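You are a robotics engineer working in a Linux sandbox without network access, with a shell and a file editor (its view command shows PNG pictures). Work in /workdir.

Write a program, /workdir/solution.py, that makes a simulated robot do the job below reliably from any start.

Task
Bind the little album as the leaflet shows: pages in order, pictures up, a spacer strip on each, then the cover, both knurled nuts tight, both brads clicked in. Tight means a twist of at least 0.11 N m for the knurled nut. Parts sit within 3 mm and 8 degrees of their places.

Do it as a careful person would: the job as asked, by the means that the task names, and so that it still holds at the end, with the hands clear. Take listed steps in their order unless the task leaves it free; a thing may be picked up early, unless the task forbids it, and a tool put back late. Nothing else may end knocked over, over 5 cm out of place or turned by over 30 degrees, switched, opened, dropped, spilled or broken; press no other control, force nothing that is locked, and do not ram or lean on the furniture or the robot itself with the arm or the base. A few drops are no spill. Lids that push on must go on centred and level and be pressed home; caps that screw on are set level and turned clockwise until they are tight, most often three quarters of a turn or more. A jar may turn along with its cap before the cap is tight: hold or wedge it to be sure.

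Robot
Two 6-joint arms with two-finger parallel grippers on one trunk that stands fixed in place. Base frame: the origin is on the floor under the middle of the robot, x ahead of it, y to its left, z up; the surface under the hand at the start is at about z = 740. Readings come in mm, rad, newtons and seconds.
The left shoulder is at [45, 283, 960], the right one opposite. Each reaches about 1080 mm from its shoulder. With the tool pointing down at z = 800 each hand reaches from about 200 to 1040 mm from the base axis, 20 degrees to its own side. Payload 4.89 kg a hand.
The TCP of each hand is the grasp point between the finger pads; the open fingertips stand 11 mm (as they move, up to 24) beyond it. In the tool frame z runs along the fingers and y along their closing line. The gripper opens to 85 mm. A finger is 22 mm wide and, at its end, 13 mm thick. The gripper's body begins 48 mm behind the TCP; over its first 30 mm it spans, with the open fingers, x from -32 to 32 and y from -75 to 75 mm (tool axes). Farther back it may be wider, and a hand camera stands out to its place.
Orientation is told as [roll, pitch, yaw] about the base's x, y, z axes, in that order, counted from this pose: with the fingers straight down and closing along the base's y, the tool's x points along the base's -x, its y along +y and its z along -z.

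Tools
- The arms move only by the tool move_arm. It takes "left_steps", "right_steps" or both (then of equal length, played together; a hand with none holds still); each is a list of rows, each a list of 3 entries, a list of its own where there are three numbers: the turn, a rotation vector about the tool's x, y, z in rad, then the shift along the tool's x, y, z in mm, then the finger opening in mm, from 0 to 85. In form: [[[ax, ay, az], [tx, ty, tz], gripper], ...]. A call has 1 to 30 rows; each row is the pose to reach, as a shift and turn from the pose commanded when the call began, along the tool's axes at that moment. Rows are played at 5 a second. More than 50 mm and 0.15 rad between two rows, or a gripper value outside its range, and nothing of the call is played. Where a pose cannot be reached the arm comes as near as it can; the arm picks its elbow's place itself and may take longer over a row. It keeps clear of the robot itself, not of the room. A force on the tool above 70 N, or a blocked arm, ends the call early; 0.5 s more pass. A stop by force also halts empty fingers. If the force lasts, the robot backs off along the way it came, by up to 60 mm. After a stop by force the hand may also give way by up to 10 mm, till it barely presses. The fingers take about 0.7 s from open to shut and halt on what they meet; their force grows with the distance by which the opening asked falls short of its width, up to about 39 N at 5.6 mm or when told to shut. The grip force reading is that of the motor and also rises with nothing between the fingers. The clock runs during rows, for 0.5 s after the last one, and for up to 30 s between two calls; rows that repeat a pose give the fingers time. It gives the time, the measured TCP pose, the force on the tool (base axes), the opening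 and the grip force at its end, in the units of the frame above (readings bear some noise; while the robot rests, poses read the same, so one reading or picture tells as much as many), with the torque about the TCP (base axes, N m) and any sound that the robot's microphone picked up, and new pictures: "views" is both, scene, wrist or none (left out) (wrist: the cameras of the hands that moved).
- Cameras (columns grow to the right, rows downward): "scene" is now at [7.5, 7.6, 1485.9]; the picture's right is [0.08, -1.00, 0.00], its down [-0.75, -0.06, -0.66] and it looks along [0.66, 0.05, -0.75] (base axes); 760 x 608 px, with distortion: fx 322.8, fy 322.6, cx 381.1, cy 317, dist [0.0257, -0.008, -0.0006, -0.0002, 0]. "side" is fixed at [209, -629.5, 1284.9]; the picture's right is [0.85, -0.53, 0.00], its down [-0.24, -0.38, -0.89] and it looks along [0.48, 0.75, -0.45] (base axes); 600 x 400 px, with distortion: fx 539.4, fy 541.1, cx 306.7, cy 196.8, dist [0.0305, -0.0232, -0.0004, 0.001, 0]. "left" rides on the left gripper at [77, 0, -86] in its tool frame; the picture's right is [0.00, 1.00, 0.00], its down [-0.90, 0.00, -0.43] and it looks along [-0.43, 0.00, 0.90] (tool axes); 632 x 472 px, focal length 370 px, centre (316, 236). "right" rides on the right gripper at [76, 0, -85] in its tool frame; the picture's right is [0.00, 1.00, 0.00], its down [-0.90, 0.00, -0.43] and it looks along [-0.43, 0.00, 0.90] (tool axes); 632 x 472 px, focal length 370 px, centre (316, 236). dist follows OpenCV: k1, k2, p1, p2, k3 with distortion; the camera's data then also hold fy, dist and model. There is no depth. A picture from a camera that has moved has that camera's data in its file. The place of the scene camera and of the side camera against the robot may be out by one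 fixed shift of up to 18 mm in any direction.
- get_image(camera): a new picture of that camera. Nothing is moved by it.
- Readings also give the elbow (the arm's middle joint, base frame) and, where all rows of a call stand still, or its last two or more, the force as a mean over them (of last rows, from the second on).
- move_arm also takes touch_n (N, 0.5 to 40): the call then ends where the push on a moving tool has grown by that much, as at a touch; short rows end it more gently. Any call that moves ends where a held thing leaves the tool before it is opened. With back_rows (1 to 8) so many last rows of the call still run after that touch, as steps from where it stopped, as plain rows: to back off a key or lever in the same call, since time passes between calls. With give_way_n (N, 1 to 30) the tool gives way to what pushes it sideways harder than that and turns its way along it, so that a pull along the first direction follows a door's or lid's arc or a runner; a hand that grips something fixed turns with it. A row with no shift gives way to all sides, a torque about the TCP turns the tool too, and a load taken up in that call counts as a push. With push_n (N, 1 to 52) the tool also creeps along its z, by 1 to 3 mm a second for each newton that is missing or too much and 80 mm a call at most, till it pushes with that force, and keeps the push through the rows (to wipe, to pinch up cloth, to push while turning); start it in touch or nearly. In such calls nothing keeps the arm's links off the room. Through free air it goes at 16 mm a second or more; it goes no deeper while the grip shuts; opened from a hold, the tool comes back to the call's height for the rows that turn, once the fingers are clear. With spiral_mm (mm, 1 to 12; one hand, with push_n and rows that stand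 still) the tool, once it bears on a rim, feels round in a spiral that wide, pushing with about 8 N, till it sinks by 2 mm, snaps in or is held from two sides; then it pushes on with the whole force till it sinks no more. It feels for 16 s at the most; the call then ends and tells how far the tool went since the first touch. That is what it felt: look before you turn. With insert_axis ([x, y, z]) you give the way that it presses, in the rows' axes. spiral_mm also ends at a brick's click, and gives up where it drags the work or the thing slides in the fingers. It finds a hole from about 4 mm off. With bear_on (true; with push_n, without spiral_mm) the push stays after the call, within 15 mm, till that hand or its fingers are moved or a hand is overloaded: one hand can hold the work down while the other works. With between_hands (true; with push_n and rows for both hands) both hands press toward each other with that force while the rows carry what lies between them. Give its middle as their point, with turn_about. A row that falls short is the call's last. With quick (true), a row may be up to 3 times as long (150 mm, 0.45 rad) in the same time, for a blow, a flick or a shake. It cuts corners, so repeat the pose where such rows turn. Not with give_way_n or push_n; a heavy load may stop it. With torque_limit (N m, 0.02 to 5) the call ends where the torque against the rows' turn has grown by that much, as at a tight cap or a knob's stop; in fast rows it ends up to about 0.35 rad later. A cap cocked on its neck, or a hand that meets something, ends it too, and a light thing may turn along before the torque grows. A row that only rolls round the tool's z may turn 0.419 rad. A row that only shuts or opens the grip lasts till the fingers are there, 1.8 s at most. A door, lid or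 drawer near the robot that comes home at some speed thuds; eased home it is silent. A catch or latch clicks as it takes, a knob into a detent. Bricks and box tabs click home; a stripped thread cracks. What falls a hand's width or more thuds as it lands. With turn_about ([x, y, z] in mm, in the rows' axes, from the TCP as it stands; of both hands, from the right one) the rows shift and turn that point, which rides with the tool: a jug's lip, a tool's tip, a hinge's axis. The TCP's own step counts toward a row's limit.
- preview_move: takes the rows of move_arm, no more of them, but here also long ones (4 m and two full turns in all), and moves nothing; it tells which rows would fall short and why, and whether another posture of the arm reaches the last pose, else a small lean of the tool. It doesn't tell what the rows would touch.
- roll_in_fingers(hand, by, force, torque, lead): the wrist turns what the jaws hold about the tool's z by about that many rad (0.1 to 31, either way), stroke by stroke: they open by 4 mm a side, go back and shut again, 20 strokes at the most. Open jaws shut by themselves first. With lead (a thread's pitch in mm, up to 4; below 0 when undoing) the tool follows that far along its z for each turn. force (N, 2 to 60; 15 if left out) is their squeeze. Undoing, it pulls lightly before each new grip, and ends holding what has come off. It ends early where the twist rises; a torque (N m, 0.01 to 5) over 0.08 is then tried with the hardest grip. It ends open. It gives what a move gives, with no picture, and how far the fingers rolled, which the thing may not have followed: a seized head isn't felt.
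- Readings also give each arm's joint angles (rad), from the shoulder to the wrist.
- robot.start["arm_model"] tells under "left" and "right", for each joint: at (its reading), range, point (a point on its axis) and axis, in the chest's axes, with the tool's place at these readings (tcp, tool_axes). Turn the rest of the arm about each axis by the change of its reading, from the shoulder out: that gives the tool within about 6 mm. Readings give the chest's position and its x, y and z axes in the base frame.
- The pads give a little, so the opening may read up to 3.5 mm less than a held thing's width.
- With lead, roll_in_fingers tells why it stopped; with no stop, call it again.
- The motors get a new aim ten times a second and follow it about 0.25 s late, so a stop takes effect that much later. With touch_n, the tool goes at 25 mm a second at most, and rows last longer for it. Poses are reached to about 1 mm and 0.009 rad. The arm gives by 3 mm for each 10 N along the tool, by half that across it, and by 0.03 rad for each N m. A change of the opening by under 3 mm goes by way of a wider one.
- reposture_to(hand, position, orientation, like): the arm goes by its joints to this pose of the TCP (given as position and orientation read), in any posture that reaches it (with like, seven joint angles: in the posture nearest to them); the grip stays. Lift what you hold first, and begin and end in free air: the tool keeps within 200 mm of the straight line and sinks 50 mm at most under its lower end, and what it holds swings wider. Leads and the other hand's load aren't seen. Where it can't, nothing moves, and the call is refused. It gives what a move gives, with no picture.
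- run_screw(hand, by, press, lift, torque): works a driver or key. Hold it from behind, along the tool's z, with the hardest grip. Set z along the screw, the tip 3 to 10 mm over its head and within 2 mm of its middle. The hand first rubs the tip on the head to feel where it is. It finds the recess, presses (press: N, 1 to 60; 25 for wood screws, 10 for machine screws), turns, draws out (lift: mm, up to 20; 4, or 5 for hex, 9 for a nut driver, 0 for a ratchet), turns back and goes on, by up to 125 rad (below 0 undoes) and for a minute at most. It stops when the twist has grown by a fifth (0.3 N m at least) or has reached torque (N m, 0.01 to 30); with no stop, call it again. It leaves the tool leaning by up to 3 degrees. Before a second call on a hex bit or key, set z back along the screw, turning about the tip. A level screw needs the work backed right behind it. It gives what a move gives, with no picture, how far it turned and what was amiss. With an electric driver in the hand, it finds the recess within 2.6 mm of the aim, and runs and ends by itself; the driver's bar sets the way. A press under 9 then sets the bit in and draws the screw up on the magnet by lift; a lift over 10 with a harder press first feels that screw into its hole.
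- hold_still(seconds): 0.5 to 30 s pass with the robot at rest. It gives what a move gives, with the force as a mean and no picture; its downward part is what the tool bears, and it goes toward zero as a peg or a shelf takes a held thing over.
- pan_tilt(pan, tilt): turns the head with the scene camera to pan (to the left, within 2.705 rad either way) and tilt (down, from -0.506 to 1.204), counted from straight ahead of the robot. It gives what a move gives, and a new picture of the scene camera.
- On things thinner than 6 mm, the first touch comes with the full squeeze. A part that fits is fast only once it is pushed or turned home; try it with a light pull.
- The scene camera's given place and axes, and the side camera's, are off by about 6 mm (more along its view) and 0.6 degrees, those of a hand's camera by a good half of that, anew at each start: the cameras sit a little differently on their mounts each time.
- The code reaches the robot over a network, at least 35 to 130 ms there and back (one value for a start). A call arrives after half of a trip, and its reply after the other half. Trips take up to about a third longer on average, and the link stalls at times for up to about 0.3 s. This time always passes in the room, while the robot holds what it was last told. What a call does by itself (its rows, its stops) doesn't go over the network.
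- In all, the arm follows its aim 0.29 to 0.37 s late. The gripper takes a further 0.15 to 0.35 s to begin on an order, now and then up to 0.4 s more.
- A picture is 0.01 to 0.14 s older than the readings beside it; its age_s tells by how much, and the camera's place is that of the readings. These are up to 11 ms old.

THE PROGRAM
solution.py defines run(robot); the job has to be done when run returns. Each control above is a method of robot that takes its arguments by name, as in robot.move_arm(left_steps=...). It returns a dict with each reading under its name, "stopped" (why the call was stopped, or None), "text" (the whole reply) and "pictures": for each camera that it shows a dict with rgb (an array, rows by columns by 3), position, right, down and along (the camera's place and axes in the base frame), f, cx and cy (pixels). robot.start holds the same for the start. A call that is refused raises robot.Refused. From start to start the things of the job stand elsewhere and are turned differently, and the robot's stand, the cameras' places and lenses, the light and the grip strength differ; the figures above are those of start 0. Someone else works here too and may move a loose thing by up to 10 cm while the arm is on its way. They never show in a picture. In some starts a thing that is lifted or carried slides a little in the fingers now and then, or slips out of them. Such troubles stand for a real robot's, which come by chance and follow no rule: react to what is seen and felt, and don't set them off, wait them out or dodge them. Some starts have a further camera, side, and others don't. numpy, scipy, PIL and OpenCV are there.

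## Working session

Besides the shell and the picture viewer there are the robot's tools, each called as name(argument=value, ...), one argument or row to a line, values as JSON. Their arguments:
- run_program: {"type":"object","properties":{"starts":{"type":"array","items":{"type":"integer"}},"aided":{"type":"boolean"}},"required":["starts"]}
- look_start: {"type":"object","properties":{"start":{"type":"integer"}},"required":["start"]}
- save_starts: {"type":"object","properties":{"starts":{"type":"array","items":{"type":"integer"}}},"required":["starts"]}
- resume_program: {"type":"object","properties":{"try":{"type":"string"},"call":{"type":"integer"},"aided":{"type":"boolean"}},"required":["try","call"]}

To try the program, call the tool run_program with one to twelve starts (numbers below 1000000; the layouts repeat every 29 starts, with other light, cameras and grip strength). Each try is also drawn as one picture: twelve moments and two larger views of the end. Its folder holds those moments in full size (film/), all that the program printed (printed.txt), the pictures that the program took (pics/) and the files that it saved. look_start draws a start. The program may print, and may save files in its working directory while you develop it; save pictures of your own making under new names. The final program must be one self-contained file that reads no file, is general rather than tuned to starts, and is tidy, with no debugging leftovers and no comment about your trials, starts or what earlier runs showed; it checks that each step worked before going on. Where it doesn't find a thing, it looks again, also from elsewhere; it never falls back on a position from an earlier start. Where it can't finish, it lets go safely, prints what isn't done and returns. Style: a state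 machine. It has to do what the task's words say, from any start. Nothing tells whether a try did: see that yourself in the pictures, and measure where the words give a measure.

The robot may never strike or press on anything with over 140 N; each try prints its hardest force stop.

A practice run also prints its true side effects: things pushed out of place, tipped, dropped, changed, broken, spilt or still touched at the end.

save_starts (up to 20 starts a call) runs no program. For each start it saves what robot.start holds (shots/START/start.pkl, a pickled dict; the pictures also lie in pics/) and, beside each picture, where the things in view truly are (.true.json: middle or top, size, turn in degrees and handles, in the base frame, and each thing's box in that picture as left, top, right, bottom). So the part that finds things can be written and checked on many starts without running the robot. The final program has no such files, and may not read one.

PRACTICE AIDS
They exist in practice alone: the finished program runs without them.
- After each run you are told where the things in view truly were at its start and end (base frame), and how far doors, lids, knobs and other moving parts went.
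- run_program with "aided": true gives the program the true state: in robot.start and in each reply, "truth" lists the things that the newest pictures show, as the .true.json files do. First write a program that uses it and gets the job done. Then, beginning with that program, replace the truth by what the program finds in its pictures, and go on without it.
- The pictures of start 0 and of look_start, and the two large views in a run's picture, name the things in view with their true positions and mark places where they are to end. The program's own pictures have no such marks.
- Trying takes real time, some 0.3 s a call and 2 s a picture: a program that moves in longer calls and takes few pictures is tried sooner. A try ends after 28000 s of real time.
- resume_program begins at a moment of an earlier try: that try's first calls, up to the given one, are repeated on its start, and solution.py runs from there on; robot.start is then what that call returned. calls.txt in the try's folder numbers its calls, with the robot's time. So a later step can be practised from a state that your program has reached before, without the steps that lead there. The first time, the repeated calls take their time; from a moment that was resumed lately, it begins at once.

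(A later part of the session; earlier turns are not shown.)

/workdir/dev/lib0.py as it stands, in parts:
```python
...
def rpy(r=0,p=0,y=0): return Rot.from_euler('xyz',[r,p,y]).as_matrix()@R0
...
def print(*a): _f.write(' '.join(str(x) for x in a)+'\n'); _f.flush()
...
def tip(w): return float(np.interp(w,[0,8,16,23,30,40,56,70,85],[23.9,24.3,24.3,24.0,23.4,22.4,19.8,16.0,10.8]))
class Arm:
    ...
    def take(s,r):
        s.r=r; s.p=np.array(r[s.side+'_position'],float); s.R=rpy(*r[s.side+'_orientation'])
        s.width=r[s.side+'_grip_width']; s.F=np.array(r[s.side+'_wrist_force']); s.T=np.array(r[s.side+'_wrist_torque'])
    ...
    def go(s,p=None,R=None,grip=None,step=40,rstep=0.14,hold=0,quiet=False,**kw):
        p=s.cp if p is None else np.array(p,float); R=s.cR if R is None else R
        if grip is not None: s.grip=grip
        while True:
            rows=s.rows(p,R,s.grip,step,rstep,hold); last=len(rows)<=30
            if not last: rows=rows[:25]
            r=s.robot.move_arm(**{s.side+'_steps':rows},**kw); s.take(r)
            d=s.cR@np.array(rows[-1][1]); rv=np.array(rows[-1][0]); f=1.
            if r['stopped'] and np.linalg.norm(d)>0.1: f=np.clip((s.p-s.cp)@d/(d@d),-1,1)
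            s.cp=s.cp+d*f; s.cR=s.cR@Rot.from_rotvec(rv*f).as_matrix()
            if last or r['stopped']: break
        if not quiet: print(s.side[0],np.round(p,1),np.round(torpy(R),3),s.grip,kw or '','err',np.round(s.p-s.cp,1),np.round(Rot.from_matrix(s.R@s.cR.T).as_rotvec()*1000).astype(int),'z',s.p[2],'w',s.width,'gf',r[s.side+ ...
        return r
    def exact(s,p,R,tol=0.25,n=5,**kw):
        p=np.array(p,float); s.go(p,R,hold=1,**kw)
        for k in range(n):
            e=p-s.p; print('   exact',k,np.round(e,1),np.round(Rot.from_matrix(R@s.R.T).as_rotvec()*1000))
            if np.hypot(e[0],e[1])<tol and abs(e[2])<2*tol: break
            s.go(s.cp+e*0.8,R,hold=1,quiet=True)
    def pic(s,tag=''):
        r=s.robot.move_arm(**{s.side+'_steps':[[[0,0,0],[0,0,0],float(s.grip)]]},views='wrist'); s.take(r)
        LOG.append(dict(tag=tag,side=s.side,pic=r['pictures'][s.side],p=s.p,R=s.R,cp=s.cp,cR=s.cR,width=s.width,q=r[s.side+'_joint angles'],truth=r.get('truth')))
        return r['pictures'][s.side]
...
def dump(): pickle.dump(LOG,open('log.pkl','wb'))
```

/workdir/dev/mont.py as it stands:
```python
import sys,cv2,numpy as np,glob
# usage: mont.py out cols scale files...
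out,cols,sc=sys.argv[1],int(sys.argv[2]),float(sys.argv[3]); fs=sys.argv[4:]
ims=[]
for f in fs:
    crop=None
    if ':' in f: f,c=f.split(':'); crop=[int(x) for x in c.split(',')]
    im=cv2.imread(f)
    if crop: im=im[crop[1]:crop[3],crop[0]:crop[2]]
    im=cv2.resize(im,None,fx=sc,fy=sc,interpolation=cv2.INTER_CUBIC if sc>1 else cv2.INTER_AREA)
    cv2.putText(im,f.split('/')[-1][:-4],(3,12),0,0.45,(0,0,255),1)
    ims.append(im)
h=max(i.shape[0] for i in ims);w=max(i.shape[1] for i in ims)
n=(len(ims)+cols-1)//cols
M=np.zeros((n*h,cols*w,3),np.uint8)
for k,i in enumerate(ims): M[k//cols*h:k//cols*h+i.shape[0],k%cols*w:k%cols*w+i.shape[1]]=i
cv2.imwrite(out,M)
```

```bash
cd /workdir; grep -E "^r " runs/009_start23/log.txt | head -12 | sed 's/ w .* t / t /' | cut -c1-230;  grep -E "^l " runs/009_start23/log.txt | sed -n '6,16p' | sed 's/ w .* t / t /' | cut -c1-130; grep -n . runs/009_start23/calls.txt | tail -2
```

```text
r [ 450. -480. 1000.] [0. 0. 0.] 85.0  err [-1.4  1.2  2.3] [ 3 -2  0] z 1002.3 t 2.3  
r [507.  43. 859.] [ 0.     0.    -0.157] 28  err [-3.5  2.   3. ] [-1  0  0] z 862.0 t 39.6  
r [507.   43.  776.3] [ 0.     0.    -0.157] 28  err [-1.8  2.3  2.4] [-1  0  0] z 778.7 t 42.0  
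r [508.4  41.2 768.4] [ 0.     0.    -0.157] 28 {'touch_n': 3} err [-2.1  1.4  0. ] [-1  0  0] z 772.5 t 44.8 stopped in row 4 (right hand): the force on the tool changed by as muc 
r [508.4  41.2 773.7] [ 0.     0.    -0.157] 28  err [-2.3  1.3  0. ] [-1  0  0] z 773.7 t 45.8  
r [508.4  41.2 773.7] [ 0.     0.    -0.157] 8  err [-2.2  1.3 -0.1] [-1  0  0] z 773.6 t 47.1  
r [508.4  41.2 860. ] [ 0.     0.    -0.157] 8  err [-2.   0.2  1.9] [-1  0  0] z 861.9 t 49.4  
r [703.    4.3 836.7] [0.    0.    1.571] 8  err [-1.6  1.9  0.2] [ 0 -2  1] z 836.9 t 52.7  
r [703.    4.3 836.7] [0.    0.    1.571] 8  err [-1.7  1.9  0.4] [ 0 -2  0] z 837.1 t 53.9  
r [704.4   2.8 779.2] [0.    0.    1.571] 8 {'touch_n': 4} err [-0.8  1.5  0. ] [ 0 -2  0] z 785.7 t 59.7 stopped in row 20 (right hand): the force on the tool changed by as mu 
r [704.4   2.8 785.7] [0.    0.    1.571] 24  err [-1.8  1.6  0.2] [ 0 -2  0] z 785.9 t 61.0  
r [704.4   2.8 860. ] [0.    0.    1.571] 24  err [-0.9  1.7 -1. ] [ 0 -2  0] z 859.0 t 62.2  
l [683.5   4.9 832.3] [ 0.     0.    -1.571] 48  err [-0.8  0.4  0.5] [-2 -2 -1] z 832.8 t 14.2  
l [684.1   4.6 771.8] [ 0.     0.    -1.571] 48 {'touch_n': 4} err [-0.1 -0.5  0. ] [-2 -2  0] z 816.3 t 17.6 stopped in row 8 (le
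l [683.4   6.5 775.1] [ 0.     0.    -1.571] 64  err [0.  0.  0.1] [-3  9 -3] z 775.2 t 29.3  
l [683.4   6.5 860. ] [ 0.     0.    -1.571] 64  err [-0.8 -0.2  0.4] [-3  7 -3] z 860.4 t 30.6  
l [ 450.  480. 1000.] [ 0.     0.    -1.571] 64  err [ 3.7  2.3 -2.3] [-7  5 -3] z 997.7 t 35.1  
l [548. 157. 858.] [ 0.     0.    -1.571] 68  err [ 1.2  1.5 -2.2] [ 0 11 -3] z 855.8 t 69.6  
l [548.  157.  777.3] [ 0.     0.    -1.571] 68  err [ 0.3  1.6 -1.8] [-4  8 -3] z 775.5 t 71.2  
l [547.8 155.7 778.7] [ 0.     0.    -1.571] 48  err [ 0.6  1.3 -1.1] [-4  8 -3] z 777.6 t 74.3  
l [548. 157. 858.] [ 0.     0.    -1.571] 48  err [ 1.3  2.2 -3.1] [-4  8 -3] z 854.9 t 76.4  
l [683.4   7.5 831.6] [ 0.     0.    -1.571] 48  err [-0.1  1.2 -3.4] [-2  7 -3] z 828.2 t 78.4  
l [683.4   7.5 831.6] [ 0.     0.    -1.571] 48  err [-0.3  1.6 -3.4] [-4  8 -3] z 828.2 t 79.5  
202:202 373.1 s move_arm
203:203 376.7 s move_arm
```

```bash
cd /workdir; python3 - <<'E'
s=open('dev/lib0.py').read()
s=s.replace("            if last or r['stopped']: break","""            if np.linalg.norm(s.F)<3:
                s.cp=s.p+np.clip(s.cp-s.p,-0.7,0.7); s.cR=Rot.from_rotvec(np.clip(Rot.from_matrix(s.cR@s.R.T).as_rotvec(),-0.004,0.004)).as_matrix()@s.R
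            if last or r['stopped']: break""")
s=s.replace("    def pic(s,tag=''):","""    def raw(s,name,**kw):
        r=getattr(s.robot,name)(**kw); s.take(r); s.cp=s.p.copy(); s.cR=s.R.copy()
        print('  RAW',name,{k:v for k,v in kw.items() if 'steps' not in k},s.p,r[s.side+'_orientation'],'w',s.width,'F',s.F,'T',s.T,r['time_s'],[l for l in r['text'].split('\\n') if not l.startswith(('left','right','chest','head','time','truth'))])
        return r
    def still(s,n=2,**kw): return s.raw('move_arm',**{s.side+'_steps':[[[0,0,0],[0,0,0],s.grip]]*n},**kw)
    def pic(s,tag=''):""")
open('dev/lib0.py','w').write(s)
E
cat > dev/e7.py <<'E'
def run(robot):
    L=Arm(robot,'left'); A=Arm(robot,'right')
    B=np.array([683.,5,749])
    try:
        N=np.array([792.,-125,749]); Y=rpy()
        A.go(N+[0,0,110],Y,grip=36)
        A.exact(N+[0,0,tip(23)+3],Y,tol=0.6,n=2); A.pic('pre')
        A.go(grip=14); A.pic('held0'); low=A.p[2]-749
        A.go([*A.cp[:2],860])
        P=B+[20,-36,58+3+low]
        A.go([*P[:2],860]); A.exact(P,Y,tol=0.6,n=2); A.pic('held')
        A.go(P+[0,0,-16],step=1.5,touch_n=3); print('bottom',A.p[2]-low); A.pic('on')
        A.still(push_n=5,spiral_mm=2); print('bottom',A.p[2]-low); A.pic('spiral')
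        for k in range(2):
            A.raw('move_arm',right_steps=[[[0,0,0.2*i],[0,0,0],14] for i in range(1,6)],push_n=4); print('bottom',A.p[2]-low)
        A.pic('turned')
        A.raw('move_arm',right_steps=[[[0,0,0],[0,0,-0.3*i],14] for i in range(1,8)],touch_n=3); print('bottom',A.p[2]-low)
        A.go(grip=32); A.go(R=Y); A.pic('open')
        for k in range(6):
            r=A.raw('roll_in_fingers',hand='right',by=6.28,force=15,torque=0.2,lead=1.5); A.grip=min(85,A.width); A.pic('rolled')
            if r['stopped']: break
    finally: dump()
E
cat dev/lib0.py dev/e7.py > solution.py
```

```text
(no output)
```

resume_program(
  try="009_start23",
  call=203,
  aided=true,
)

```text
start 23: the program ran to its end; ended at 523 s after 24 calls; force stops 0; side effects: none; picture: runs/010_start23/film.png
truly, at the start (base frame, mm): red page middle [651.0, 300.0, 761.0], turned -90.0 degrees; spacer strip middle [507.0, 43.0, 751.0], turned -9.0 degrees; yellow page middle [548.0, 157.0, 761.0], turned -90.0 degrees; spacer strip middle [567.0, -383.0, 742.0], turned -19.0 degrees; blue page middle [754.0, 157.0, 761.0], turned -90.0 degrees; spacer strip middle [543.0, -70.0, 751.0], turned 1.0 degrees; green page middle [548.0, 300.0, 761.0], turned -90.0 degrees; spacer strip middle [507.0, -237.0, 751.0], turned -67.0 degrees; purple page middle [651.0, 157.0, 761.0], turned -90.0 degrees; spacer strip middle [747.0, -281.0, 751.0], turned 72.0 degrees; front cover middle [754.0, 300.0, 761.0], turned -90.0 degrees; knurled nut middle [792.0, -125.0, 755.0], turned 156.0 degrees; knurled nut middle [652.0, -261.0, 755.0], turned -24.0 degrees; daisy brad middle [664.0, -405.0, 748.0], turned 0.0 degrees; daisy brad middle [799.0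, -320.0, 757.0], turned -85.0 degrees; album project board middle [643.0, 5.0, 750.0], turned -90.0 degrees
truly, at the end (base frame, mm): red page middle [728.0, 39.0, 758.0], turned -89.0 degrees; spacer strip middle [748.0, 39.0, 760.0], turned 91.0 degrees; yellow page middle [589.0, 184.0, 761.0], turned -88.0 degrees; spacer strip middle [567.0, -383.0, 742.0], turned -19.0 degrees; blue page middle [799.0, 193.0, 761.0], turned -89.0 degrees; spacer strip middle [593.0, -38.0, 751.0], turned 2.0 degrees; green page middle [580.0, 331.0, 761.0], turned -90.0 degrees; spacer strip middle [558.0, -205.0, 751.0], turned -66.0 degrees; purple page middle [696.0, 192.0, 761.0], turned -89.0 degrees; spacer strip middle [795.0, -246.0, 751.0], turned 73.0 degrees; front cover middle [796.0, 337.0, 761.0], turned -89.0 degrees; knurled nut middle [839.0, -89.0, 755.0], turned 156.0 degrees; knurled nut middle [700.0, -226.0, 755.0], turned -24.0 degrees; daisy brad middle [664.0, -405.0, 748.0], turned 0.0 degrees; daisy brad middle [842.0, -285.0, 756.0], turned -82.0 degrees; back cover middle [729.0, 40.0, 778.0], turned -89.0 degrees
```

View /workdir/runs/010_start23/film.png

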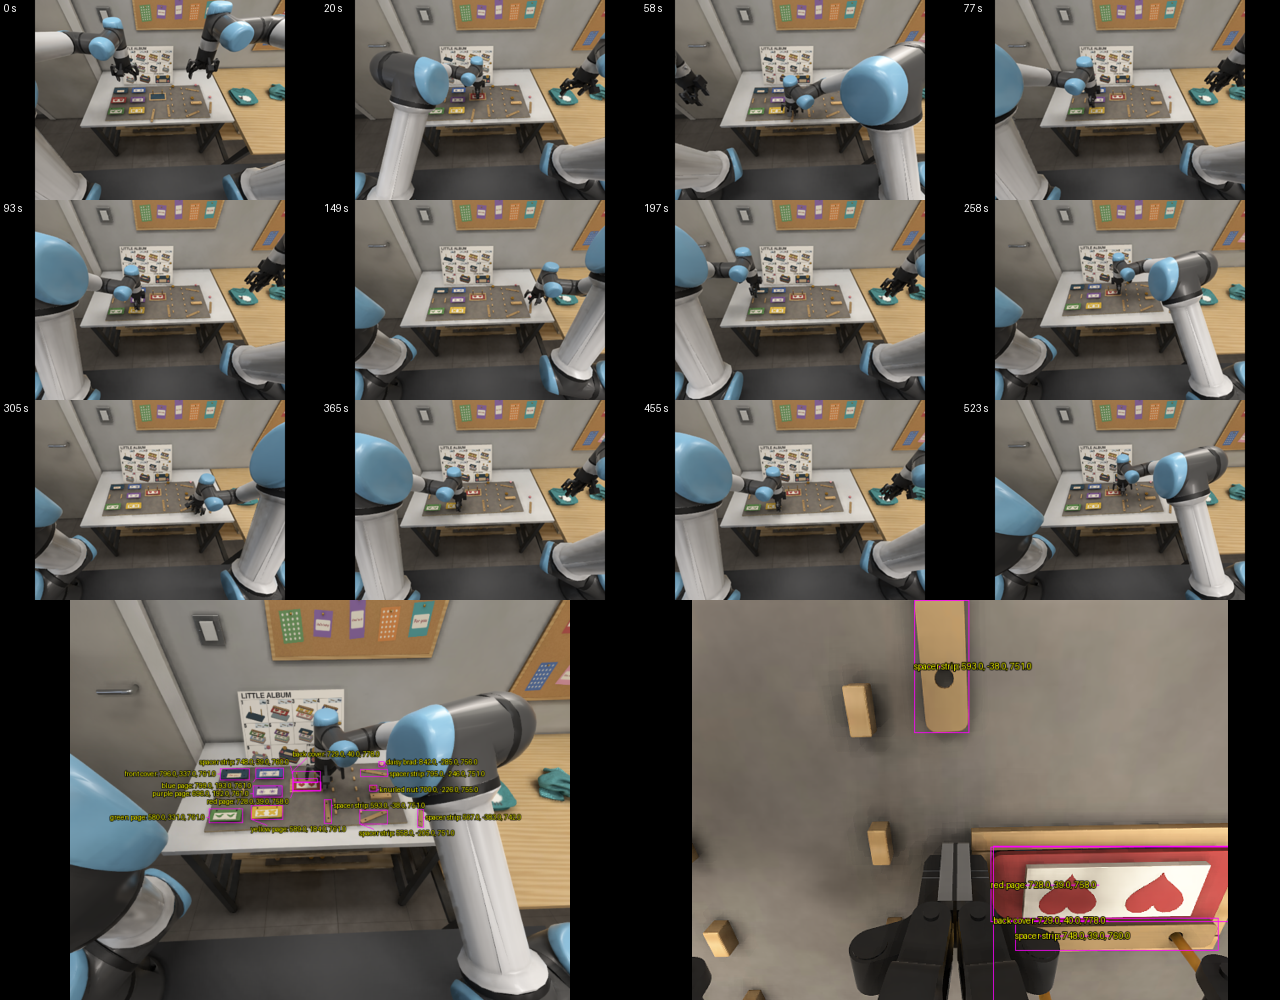

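```bash
cd /workdir; cut -c1-330 runs/010_start23/log.txt | tail -22; head -3 runs/010_start23/calls.txt; ls runs/010_start23 runs/010_start23/film
```

```text
r [ 792. -125.  776.] [0. 0. 0.] 36  err [ 0.7 -0.7 -0.7] [-2  0  3] z 774.3 w 36.4 gf 0.1 F [ 0.3 -0.1  0.1] T [-0.01  0.02  0.  ] t 470.0  
   exact 0 [-1.2  1.1  1.7] [ 2.  0. -3.]
   exact 1 [-0.1  0.3  0.9] [ 2.  0. -3.]
r [ 791.5 -124.6  775.8] [ 0.  0. -0.] 14  err [ 0.6 -0.7 -0.7] [-2  0 -4] z 775.1 w 14.6 gf 0.0 F [ 0.1 -0.2  0.2] T [ 0.    0.   -0.02] t 473.7  
r [ 791.5 -124.6  860. ] [ 0.     0.    -0.001] 14  err [ 0.2 -0.2 -0.3] [-2  0 -4] z 859.7 w 14.6 gf 0.0 F [-0.8 -0.1 -0.1] T [-0.02  0.01  0.  ] t 476.0  
r [703. -31. 860.] [ 0.     0.    -0.001] 14  err [ 0.3 -0.7  0.7] [-4 -2 -4] z 861.2 w 14.6 gf 0.0 F [-0.6  0.4 -0.2] T [-0.02 -0.01  0.01] t 477.5  
r [703.  -31.  836.1] [0. 0. 0.] 14  err [0.7 0.1 0.5] [-3  2  4] z 836.6 w 14.6 gf 0.0 F [-0.3 -0.2 -0.3] T [-0.01 -0.03  0.02] t 478.7  
   exact 0 [-1.2 -0.1 -0.5] [ 3. -2. -4.]
   exact 1 [-0.1  0.2  0.4] [ 3. -2. -4.]
r [703.  -31.  820.1] [-0. -0.  0.] 14 {'touch_n': 3} err [-0.7  0.   0.2] [-3  2  4] z 820.3 w 14.6 gf 0.0 F [-0.5 -0.5  0.3] T [ 0.   -0.02 -0.01] t 483.7  
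bottom 794.1999999999999
  RAW move_arm {'push_n': 5, 'spiral_mm': 2} [703.1 -31.8 781.5] [0.007, 0.002, -0.007] w 14.6 F [-0.6  1.6  4.4] T [0.14 0.   0.  ] 505.6 ['the right tool went since the first touch: [0.8, -0.5, -0.2]']
bottom 755.4
  RAW move_arm {'push_n': 4} [702.6 -32.2 781.6] [-0.003, 0.003, -1.012] w 14.0 F [-2.5 -0.1  4.4] T [0.11 0.01 0.05] 508.3 []
bottom 755.5
  RAW move_arm {'push_n': 4} [702.8 -33.  777.6] [-0.007, 0.0, -2.009] w 14.3 F [-0.5 -0.6  1.4] T [0.   0.05 0.02] 510.1 []
bottom 751.5
  RAW move_arm {'touch_n': 3} [702.7 -32.7 778.8] [-0.007, 0.0, -2.006] w 14.3 F [0.1 0.3 0.1] T [-0.03 -0.01 -0.01] 513.1 []
bottom 752.6999999999999
r [702.7 -32.7 778.8] [-0.007  0.    -2.006] 32  err [ 0.  -0.1  0. ] [0 0 0] z 778.8 w 32.3 gf 0.1 F [-0.3  0.2  0. ] T [ 0.05 -0.02  0.  ] t 514.7  
r [702.7 -32.7 778.8] [0. 0. 0.] 32  err [ 1.5 -0.1  2. ] [ 0 -7 -4] z 780.8 w 32.3 gf 0.1 F [ 1.1 -0.2  3.5] T [ 0.09 -0.04 -0.06] t 518.4  
  RAW roll_in_fingers {'hand': 'right', 'by': 6.28, 'force': 15, 'torque': 0.2, 'lead': 1.5} [703.9 -32.6 780.6] [0.0, -0.007, -0.004] w 0.0 F [-0.3  0.2 -0.1] T [-0.01  0.02  0.02] 521.9 ['fingers rolled: 0.0', 'strokes: 0', 'stopped: the jaws are shut, and hold nothing']
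1 2.3 s move_arm
2 5.5 s move_arm
3 7.0 s move_arm
runs/010_start23:
calls.txt
film
film.png
log.pkl
log.txt
pics
printed.txt
solution.py

runs/010_start23/film:
00_0s.png
01_20s.png
02_58s.png
03_77s.png
04_93s.png
05_149s.png
06_197s.png
07_258s.png
08_305s.png
09_365s.png
10_455s.png
11_523s.png
```

```bash
cd /workdir; F=runs/010_start23/film; python3 -c "
import cv2; print(cv2.imread('$F/00_0s.png').shape)"; C=150,180,600,420; python3 dev/mont.py tmp/m.png 3 1.3 $F/01_20s.png:$C $F/02_58s.png:$C $F/03_77s.png:$C $F/04_93s.png:$C $F/05_149s.png:$C $F/07_258s.png:$C; paste <(head -50 runs/009_start23/calls.txt) <(head -50 runs/010_start23/calls.txt) | awk 'NR%3==0'; ls runs/010_start23/pics | head -20
```

```text
(400, 640, 3)
3 7.1 s move_arm	3 7.0 s move_arm
6 10.7 s move_arm	6 10.6 s move_arm
9 15.3 s move_arm	9 15.4 s move_arm
12 26.8 s move_arm	12 38.5 s move_arm
15 30.6 s move_arm	15 42.5 s move_arm
18 39.6 s move_arm	18 50.5 s move_arm
21 44.8 s move_arm	21 54.6 s move_arm
24 48.0 s move_arm	24 57.8 s move_arm
27 53.9 s move_arm	27 63.6 s move_arm
30 61.0 s move_arm	30 67.9 s move_arm
33 66.9 s move_arm	33 73.7 s move_arm
36 72.3 s move_arm	36 79.2 s move_arm
39 76.4 s move_arm	39 82.8 s move_arm
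42 80.6 s move_arm	42 86.2 s move_arm
45 84.1 s move_arm	45 92.8 s move_arm
48 89.2 s move_arm	48 113.4 s move_arm
242_right.json
242_right.png
244_right.json
244_right.png
250_right.json
250_right.png
252_right.json
252_right.png
255_right.json
255_right.png
258_right.json
258_right.png
262_right.json
262_right.png
264_right.json
264_right.png
```

View /workdir/tmp/m.png

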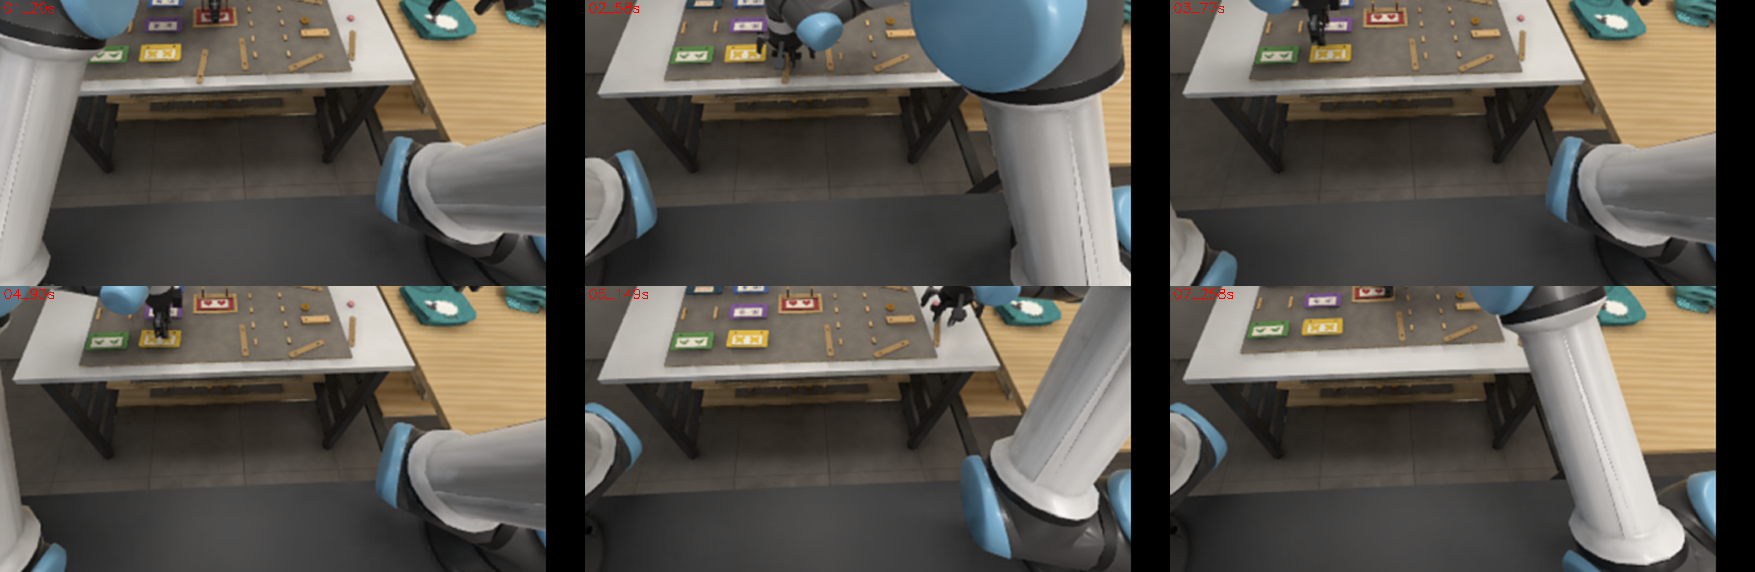

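```bash
cd /workdir; cat > dev/e7.py <<'E'
def insert(A,xy,R,low,zfinal,w):
    A.go([*xy,812+low],R); A.exact([*xy,812+low],R,tol=0.6,n=2)
    for k in range(4):
        r=A.go([*A.cp[:2],zfinal+low-3],step=3,touch_n=4)
        h=A.p[2]-low; print('  bottom at',round(h,1),'want',zfinal)
        if h<zfinal+4: break
        A.still(push_n=6,spiral_mm=3)
        if A.p[2]-low<zfinal+4: break
    A.go(grip=w+8); A.go([*A.cp[:2],860])
def run(robot):
    L=Arm(robot,'left'); A=Arm(robot,'right')
    B=np.array([683.,5,749]); Y=rpy(0,0,-np.pi/2)
    try:
        A.go([450,-480,1000],rpy())
        z=754.5
        for k,(px,py) in enumerate([(-32,295),(-135,152),(71,152),(-135,295),(-32,152),(71,295)]):
            P=B+[px,py,9]; print('PAGE',k)
            L.go(P+[0,0,100],Y,grip=68)
            L.exact(P+[0,0,tip(56)-0.5],Y,tol=0.6,n=2)
            L.go(grip=48); d=L.p-P
            L.go(P+[0,0,100])
            insert(L,B[:2]+d[:2],Y,d[2],z,56); z+=7
        L.pic('stack'); L.go([450,480,1000],Y)
        for N,sy in ((np.array([792.,-125,749]),-36),(np.array([652.,-261,749]),36)):
            Y=rpy(); print('NUT')
            A.go(N+[0,0,110],Y,grip=36)
            A.exact(N+[0,0,tip(23)+3],Y,tol=0.6,n=2); A.pic('pre')
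            A.go(grip=14); A.pic('held0'); d=A.p-N; low=d[2]
            A.go([*A.cp[:2],860])
            P=B+[20,sy,58+3+low]+[d[0],0,0]
            A.go([*P[:2],860]); A.exact(P,Y,tol=0.6,n=2); A.pic('held')
            A.go(P+[0,0,-16],step=1.5,touch_n=3); print('bottom',A.p[2]-low); A.pic('on')
            A.still(push_n=5,spiral_mm=2); print('bottom',A.p[2]-low); A.pic('spiral')
            if sy<0:
                for k in range(2):
                    A.raw('move_arm',right_steps=[[[0,0,0.2*i],[0,0,0],14] for i in range(1,6)],push_n=4); print('bottom',A.p[2]-low)
                A.pic('turned')
                A.raw('move_arm',right_steps=[[[0,0,0],[0,0,-0.3*i],14] for i in range(1,8)],touch_n=3); print('bottom',A.p[2]-low)
                A.go(grip=32); A.go(R=Y); A.pic('open')
            for k in range(8):
                r=A.raw('roll_in_fingers',hand='right',by=6.28,force=15,torque=0.2,lead=1.5); A.grip=min(85,A.width); A.pic('rolled')
                if r['stopped'] or 'stopped' in r['text']: break
            A.go([*A.cp[:2],860]); A.go(R=Y); A.pic('after')
        for N,yaw,sy in ((np.array([664.,-405,740]),0,-41),(np.array([799.,-320,749]),np.radians(35),41)):
            Y=rpy(0,0,yaw); print('BRAD')
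            A.go(N+[0,0,110],Y,grip=32)
            A.exact(N+[0,0,tip(18)+7],Y,tol=0.6,n=2); A.pic('pre')
            A.go(grip=10); A.pic('held0'); d=Y.T@(A.p-N); d[1]=0; low=-d[2]
            A.go([*A.cp[:2],860]); Y=rpy(0,0,np.radians(-30 if sy<0 else 30))
            P=B+[-14,sy,46+4]+Y@d
            A.go([*P[:2],860],Y); A.pic('held'); A.exact(P,Y,tol=0.6,n=2); A.pic('held')
            A.go(P+[0,0,-12],step=1.5,touch_n=3); print('bottom',A.p[2]-low); A.pic('on')
            A.still(push_n=10,spiral_mm=3); print('bottom',A.p[2]-low); A.pic('spiral')
            A.still(push_n=25); print('bottom',A.p[2]-low); A.pic('push')
            A.raw('move_arm',right_steps=[[[0,0,0],[0,0,-0.5*i],10] for i in range(1,20)],touch_n=4); print('bottom',A.p[2]-low)
            A.go(grip=26); A.go([*A.cp[:2],860]); A.pic('after')
    finally: dump()
E
cat dev/lib0.py dev/e7.py > solution.py
```

```text
(no output)
```

run_program(
  starts=[23],
  aided=true,
)

```text
start 23: the program ran to its end; ended at 629 s after 186 calls; force stops 0; side effects: none; picture: runs/011_start23/film.png
truly, at the start (base frame, mm): red page middle [651.0, 300.0, 761.0], turned -90.0 degrees; spacer strip middle [507.0, 43.0, 751.0], turned -9.0 degrees; yellow page middle [548.0, 157.0, 761.0], turned -90.0 degrees; spacer strip middle [567.0, -383.0, 742.0], turned -19.0 degrees; blue page middle [754.0, 157.0, 761.0], turned -90.0 degrees; spacer strip middle [543.0, -70.0, 751.0], turned 1.0 degrees; green page middle [548.0, 300.0, 761.0], turned -90.0 degrees; spacer strip middle [507.0, -237.0, 751.0], turned -67.0 degrees; purple page middle [651.0, 157.0, 761.0], turned -90.0 degrees; spacer strip middle [747.0, -281.0, 751.0], turned 72.0 degrees; front cover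 middle [754.0, 300.0, 761.0], turned -90.0 degrees; knurled nut middle [792.0, -125.0, 755.0], turned 156.0 degrees; knurled nut middle [652.0, -261.0, 755.0], turned -24.0 degrees; daisy brad middle [664.0, -405.0, 748.0], turned 0.0 degrees; daisy brad middle [799.0, -320.0, 757.0], turned -85.0 degrees; album project board middle [643.0, 5.0, 750.0], turned -90.0 degrees
truly, at the end (base frame, mm): red page middle [684.0, 3.0, 758.0], turned -90.0 degrees; spacer strip middle [507.0, 43.0, 751.0], turned -9.0 degrees; yellow page middle [684.0, 5.0, 765.0], turned -89.0 degrees; spacer strip middle [567.0, -383.0, 742.0], turned -19.0 degrees; blue page middle [684.0, 4.0, 772.0], turned -89.0 degrees; spacer strip middle [543.0, -70.0, 751.0], turned 1.0 degrees; green page middle [684.0, 3.0, 779.0], turned -89.0 degrees; spacer strip middle [507.0, -237.0, 751.0], turned -67.0 degrees; purple page middle [684.0, 3.0, 785.0], turned -89.0 degrees; spacer strip middle [747.0, -281.0, 751.0], turned 72.0 degrees; front cover middle [684.0, 5.0, 792.0], turned -90.0 degrees; knurled nut middle [704.0, -32.0, 803.0], turned 92.0 degrees; knurled nut middle [704.0, 40.0, 802.0], turned -28.0 degrees; daisy brad middle [665.0, -374.0, 749.0], turned -9.0 degrees; daisy brad middle [670.0, 46.0, 798.0], turned -90.0 degrees; back cover middle [684.0, 4.0, 778.0], turned -90.0 degrees
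```

```bash
cd /workdir; sed -n '/NUT/,$p' runs/011_start23/log.txt | grep -E "NUT|BRAD|RAW|bottom|touch|gf [1-9]" | sed 's/the commanded pose.*//; s/err \[[^]]*\] \[[^]]*\]//' | cut -c1-300; grep -c RAW runs/011_start23/log.txt
```

```text
NUT
r [ 792.5 -124.8  776.3] [ 0.  0. -0.] 14   z 775.6 w 21.4 gf 26.7 F [1.1 0.4 0.6] T [-0.01  0.03 -0.01] t 146.0  
r [ 792.5 -124.8  860. ] [ 0.  0. -0.] 14   z 860.0 w 21.4 gf 27.4 F [0.3 0.1 0.2] T [-0.02  0.02  0.02] t 148.3  
r [703.1 -31.  860. ] [-0.  0. -0.] 14   z 859.7 w 21.4 gf 26.6 F [ 0.  -0.2 -1.1] T [ 0.01 -0.01  0.  ] t 149.8  
r [703.1 -31.  836.6] [0. 0. 0.] 14   z 836.9 w 21.4 gf 26.8 F [-0.6  0.5 -1.4] T [0.01 0.01 0.01] t 151.0  
r [703.1 -31.  820.6] [ 0.  0. -0.] 14 {'touch_n': 3}  z 827.0 w 21.4 gf 26.5 F [-0.4 -0.2  0.8] T [0.15 0.   0.01] t 155.7 stopped in row 10 (right hand): the force on the tool changed by as mu 
bottom 800.4
  RAW move_arm {'push_n': 5, 'spiral_mm': 2} [704.1 -31.3 826.9] [-0.023, 0.004, -0.002] w 21.4 F [ 0.3 -0.7  2.4] T [ 0.17 -0.02 -0.02] 174.4 ['the right tool went since the first touch: [1.4, 0.7, -0.1]']
bottom 800.3
  RAW move_arm {'push_n': 4} [703.8 -31.  826.6] [-0.019, -0.019, -1.0] w 21.2 F [ 0.6 -0.8  3.9] T [-0.04  0.09  0.03] 177.1 []
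bottom 800.0
  RAW move_arm {'push_n': 4} [704.  -30.9 826.3] [0.002, -0.028, -2.002] w 21.2 F [-0.1  0.3  2.8] T [-0.06  0.1   0.04] 178.9 []
bottom 799.6999999999999
  RAW move_arm {'touch_n': 3} [704.3 -31.4 826.3] [0.002, -0.026, -2.0] w 21.2 F [ 0.6 -0.1  0. ] T [ 0.    0.06 -0.01] 181.9 []
bottom 799.6999999999999
  RAW roll_in_fingers {'hand': 'right', 'by': 6.28, 'force': 15, 'torque': 0.2, 'lead': 1.5} [703.9 -30.6 827.2] [-0.005, -0.011, 0.002] w 34.7 F [-0.3 -0.6  0. ] T [ 0.   -0.01  0.01] 218.7 ['fingers rolled: 6.283', 'strokes: 4']
  RAW roll_in_fingers {'hand': 'right', 'by': 6.28, 'force': 15, 'torque': 0.2, 'lead': 1.5} [703.7 -29.7 827.5] [-0.019, -0.011, 0.005] w 34.7 F [ 0.6  0.  -0.3] T [ 0.   -0.01  0.  ] 248.7 ['fingers rolled: 6.283', 'strokes: 4']
  RAW roll_in_fingers {'hand': 'right', 'by': 6.28, 'force': 15, 'torque': 0.2, 'lead': 1.5} [702.7 -30.5 829. ] [-0.028, -0.012, 0.009] w 34.7 F [0.4 1.1 0.3] T [ 0.04  0.01 -0.01] 279.1 ['fingers rolled: 6.283', 'strokes: 4']
  RAW roll_in_fingers {'hand': 'right', 'by': 6.28, 'force': 15, 'torque': 0.2, 'lead': 1.5} [701.2 -28.6 833.1] [-0.045, 0.018, 0.881] w 0.1 F [0.1 0.2 0.2] T [ 0.    0.   -0.01] 312.6 ['fingers rolled: 5.411', 'strokes: 3', 'stopped: the grip shut on nothing']
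r [701.2 -28.6 860. ] [-0.045  0.018  0.881] 0.1   z 860.4 w 0.1 gf 31.2 F [-0.2 -0.1 -0.6] T [-0.01  0.01  0.02] t 314.5  
r [701.2 -28.6 860. ] [0. 0. 0.] 0.1   z 859.9 w 0.1 gf 31.8 F [-0.1 -0.3 -0.9] T [ 0.   -0.01  0.  ] t 316.6  
NUT
r [ 651.5 -260.8  776. ] [0. 0. 0.] 14   z 776.0 w 21.4 gf 26.7 F [-0.4  0.7  1.1] T [0.   0.03 0.04] t 324.8  
r [ 651.5 -260.8  860. ] [0. 0. 0.] 14   z 860.2 w 21.4 gf 26.6 F [-0.3  0.3  0. ] T [-0.04 -0.03 -0.01] t 327.2  
r [702.9  41.  860. ] [0. 0. 0.] 14   z 859.4 w 21.4 gf 27.1 F [-0.1  0.4  0.2] T [ 0.01 -0.02  0.02] t 329.5  
r [702.9  41.  837. ] [0. 0. 0.] 14   z 836.3 w 21.4 gf 27.0 F [ 0.5 -0.7 -0.9] T [-0.01 -0.01 -0.01] t 330.6  
r [702.9  41.  821. ] [0. 0. 0.] 14 {'touch_n': 3}  z 827.3 w 21.4 gf 27.0 F [-0.3 -0.5 -0.2] T [0.06 0.03 0.01] t 334.2 stopped in row 10 (right hand): the force on the tool changed by as mu 
bottom 800.3
  RAW move_arm {'push_n': 5, 'spiral_mm': 2} [704.1  42.8 827.2] [-0.021, 0.004, 0.023] w 21.1 F [-3.4 -4.2  7.6] T [-0.03  0.2  -0.03] 352.5 ['the right tool went since the first touch: [0.7, 2.4, -0.1]']
bottom 800.2
  RAW roll_in_fingers {'hand': 'right', 'by': 6.28, 'force': 15, 'torque': 0.2, 'lead': 1.5} [703.9  42.1 826.4] [-0.021, 0.0, 0.01] w 32.2 F [ 0.5 -0.2  0.8] T [0.   0.03 0.  ] 382.2 ['fingers rolled: 6.283', 'strokes: 4']
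  RAW roll_in_fingers {'hand': 'right', 'by': 6.28, 'force': 15, 'torque': 0.2, 'lead': 1.5} [702.7  42.3 827.6] [-0.028, -0.007, 0.012] w 32.2 F [ 0.3 -0.7  0.2] T [0.01 0.01 0.  ] 412.5 ['fingers rolled: 6.283', 'strokes: 4']
  RAW roll_in_fingers {'hand': 'right', 'by': 6.28, 'force': 15, 'torque': 0.2, 'lead': 1.5} [702.4  41.8 828.1] [-0.026, 0.0, 0.011] w 32.2 F [-0.5  1.2  0. ] T [0.01 0.01 0.01] 443.8 ['fingers rolled: 6.283', 'strokes: 4']
  RAW roll_in_fingers {'hand': 'right', 'by': 6.28, 'force': 15, 'torque': 0.2, 'lead': 1.5} [702.6  42.6 829.1] [-0.047, -0.009, 0.015] w 32.2 F [ 0.3 -0.5 -0.2] T [-0.01 -0.01  0.01] 473.5 ['fingers rolled: 6.283', 'strokes: 4']
  RAW roll_in_fingers {'hand': 'right', 'by': 6.28, 'force': 15, 'torque': 0.2, 'lead': 1.5} [701.8  43.8 831.5] [-0.021, -0.047, -1.291] w 32.8 F [0.5 0.3 0.9] T [ 0.01 -0.02  0.04] 530.7 ['fingers rolled: 6.283', 'strokes: 6']
  RAW roll_in_fingers {'hand': 'right', 'by': 6.28, 'force': 15, 'torque': 0.2, 'lead': 1.5} [701.8  44.  832.7] [-0.021, -0.047, -1.291] w 0.0 F [0.2 0.  0.8] T [-0.01  0.02  0.02] 534.6 ['fingers rolled: 0.0', 'strokes: 0', 'stopped: the jaws are shut, and hold nothing']
r [701.8  44.  860. ] [-0.021 -0.047 -1.291] 0.0   z 858.8 w 0.0 gf 31.4 F [ 0.7 -0.4  0. ] T [0.02 0.04 0.  ] t 536.4  
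r [701.8  43.  859.5] [0. 0. 0.] 0.0   z 859.9 w 0.0 gf 31.4 F [ 0.2  0.1 -0.3] T [-0.02  0.01  0.02] t 539.2  
BRAD
r [ 663.4 -404.7  771.1] [0. 0. 0.] 10   z 771.7 w 18.1 gf 27.1 F [-0.1 -1.   0.2] T [ 0.    0.   -0.01] t 552.0  
r [ 663.4 -404.7  860. ] [0. 0. 0.] 10   z 859.9 w 18.1 gf 26.4 F [-0.2  0.4  0.5] T [-0.01  0.01  0.01] t 554.3  
r [668.9 -35.9 818.7] [ 0.     0.    -0.524] 10 {'touch_n': 3}  z 819.1 w 10.6 gf 0.0 F [0.3 0.6 1.3] T [ 0.03 -0.05  0.02] t 563.8  
bottom 787.4
  RAW move_arm {'push_n': 10, 'spiral_mm': 3} [671.9 -36.2 819.3] [-0.002, 0.0, -0.544] w 10.6 F [-0.8  3.   6.9] T [ 0.18 -0.03  0.06] 582.0 ['the right tool went since the first touch: [2.5, 0.1, 0.0]']
bottom 787.5999999999999
  RAW move_arm {'push_n': 25} [672.  -36.7 819.1] [0.003, 0.0, -0.529] w 10.6 F [-5.1 -0.2 23.6] T [ 0.08  0.14 -0.04] 584.1 []
bottom 787.4
  RAW move_arm {'touch_n': 4} [672.4 -37.8 819. ] [0.002, 0.0, -0.527] w 10.6 F [-0.2  2.1  3.8] T [0.07 0.02 0.01] 589.6 []
bottom 787.3
BRAD
r [ 798.6 -320.   780.4] [-0.001  0.001  0.611] 10   z 779.6 w 17.9 gf 26.9 F [ 0.6 -0.4 -0.5] T [-0.03  0.    0.  ] t 602.4  
r [ 798.6 -320.   860. ] [-0.001  0.001  0.611] 10   z 861.8 w 17.9 gf 27.7 F [ 0.4 -0.2 -1.1] T [ 0.   -0.01 -0.03] t 604.5  
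r [668.7  45.8 860. ] [0.    0.    0.524] 10   z 857.5 w 17.9 gf 26.7 F [-0.4 -0.4 -0.7] T [ 0.04  0.01 -0.01] t 607.2  
r [668.7  45.8 829.6] [0.    0.    0.524] 10   z 829.3 w 17.9 gf 26.8 F [-0.6 -0.2 -0.8] T [-0.02  0.   -0.02] t 609.3  
r [668.7  45.8 817.6] [0.    0.    0.524] 10 {'touch_n': 3}  z 824.3 w 17.9 gf 26.7 F [-0.9 -0.5 -0.4] T [ 0.01 -0.03  0.03] t 614.5 stopped in row 7 (right hand): the force on the tool changed by as muc 
bottom 793.6999999999999
  RAW move_arm {'push_n': 10, 'spiral_mm': 3} [669.6  45.8 819.8] [-0.005, 0.0, 0.518] w 17.9 F [ 0.3 -0.2  3. ] T [ 0.01 -0.03  0.  ] 617.4 ['the right tool went since the first touch: [0.1, 0.1, -0.9]', 'heard: snap', 'stopped in row 2 (right hand): it sank and bears again, or is held from two sid
bottom 789.1999999999999
  RAW move_arm {'push_n': 25} [670.5  46.5 817.8] [-0.007, -0.004, 0.517] w 18.6 F [-1.3 -1.2 18.5] T [-0.08  0.02 -0.1 ] 619.5 []
bottom 787.1999999999999
  RAW move_arm {'touch_n': 4} [669.9  46.2 819.1] [-0.005, 0.0, 0.518] w 18.6 F [0.  0.3 3.8] T [ 0.   -0.01 -0.04] 625.0 []
bottom 788.5
23
```

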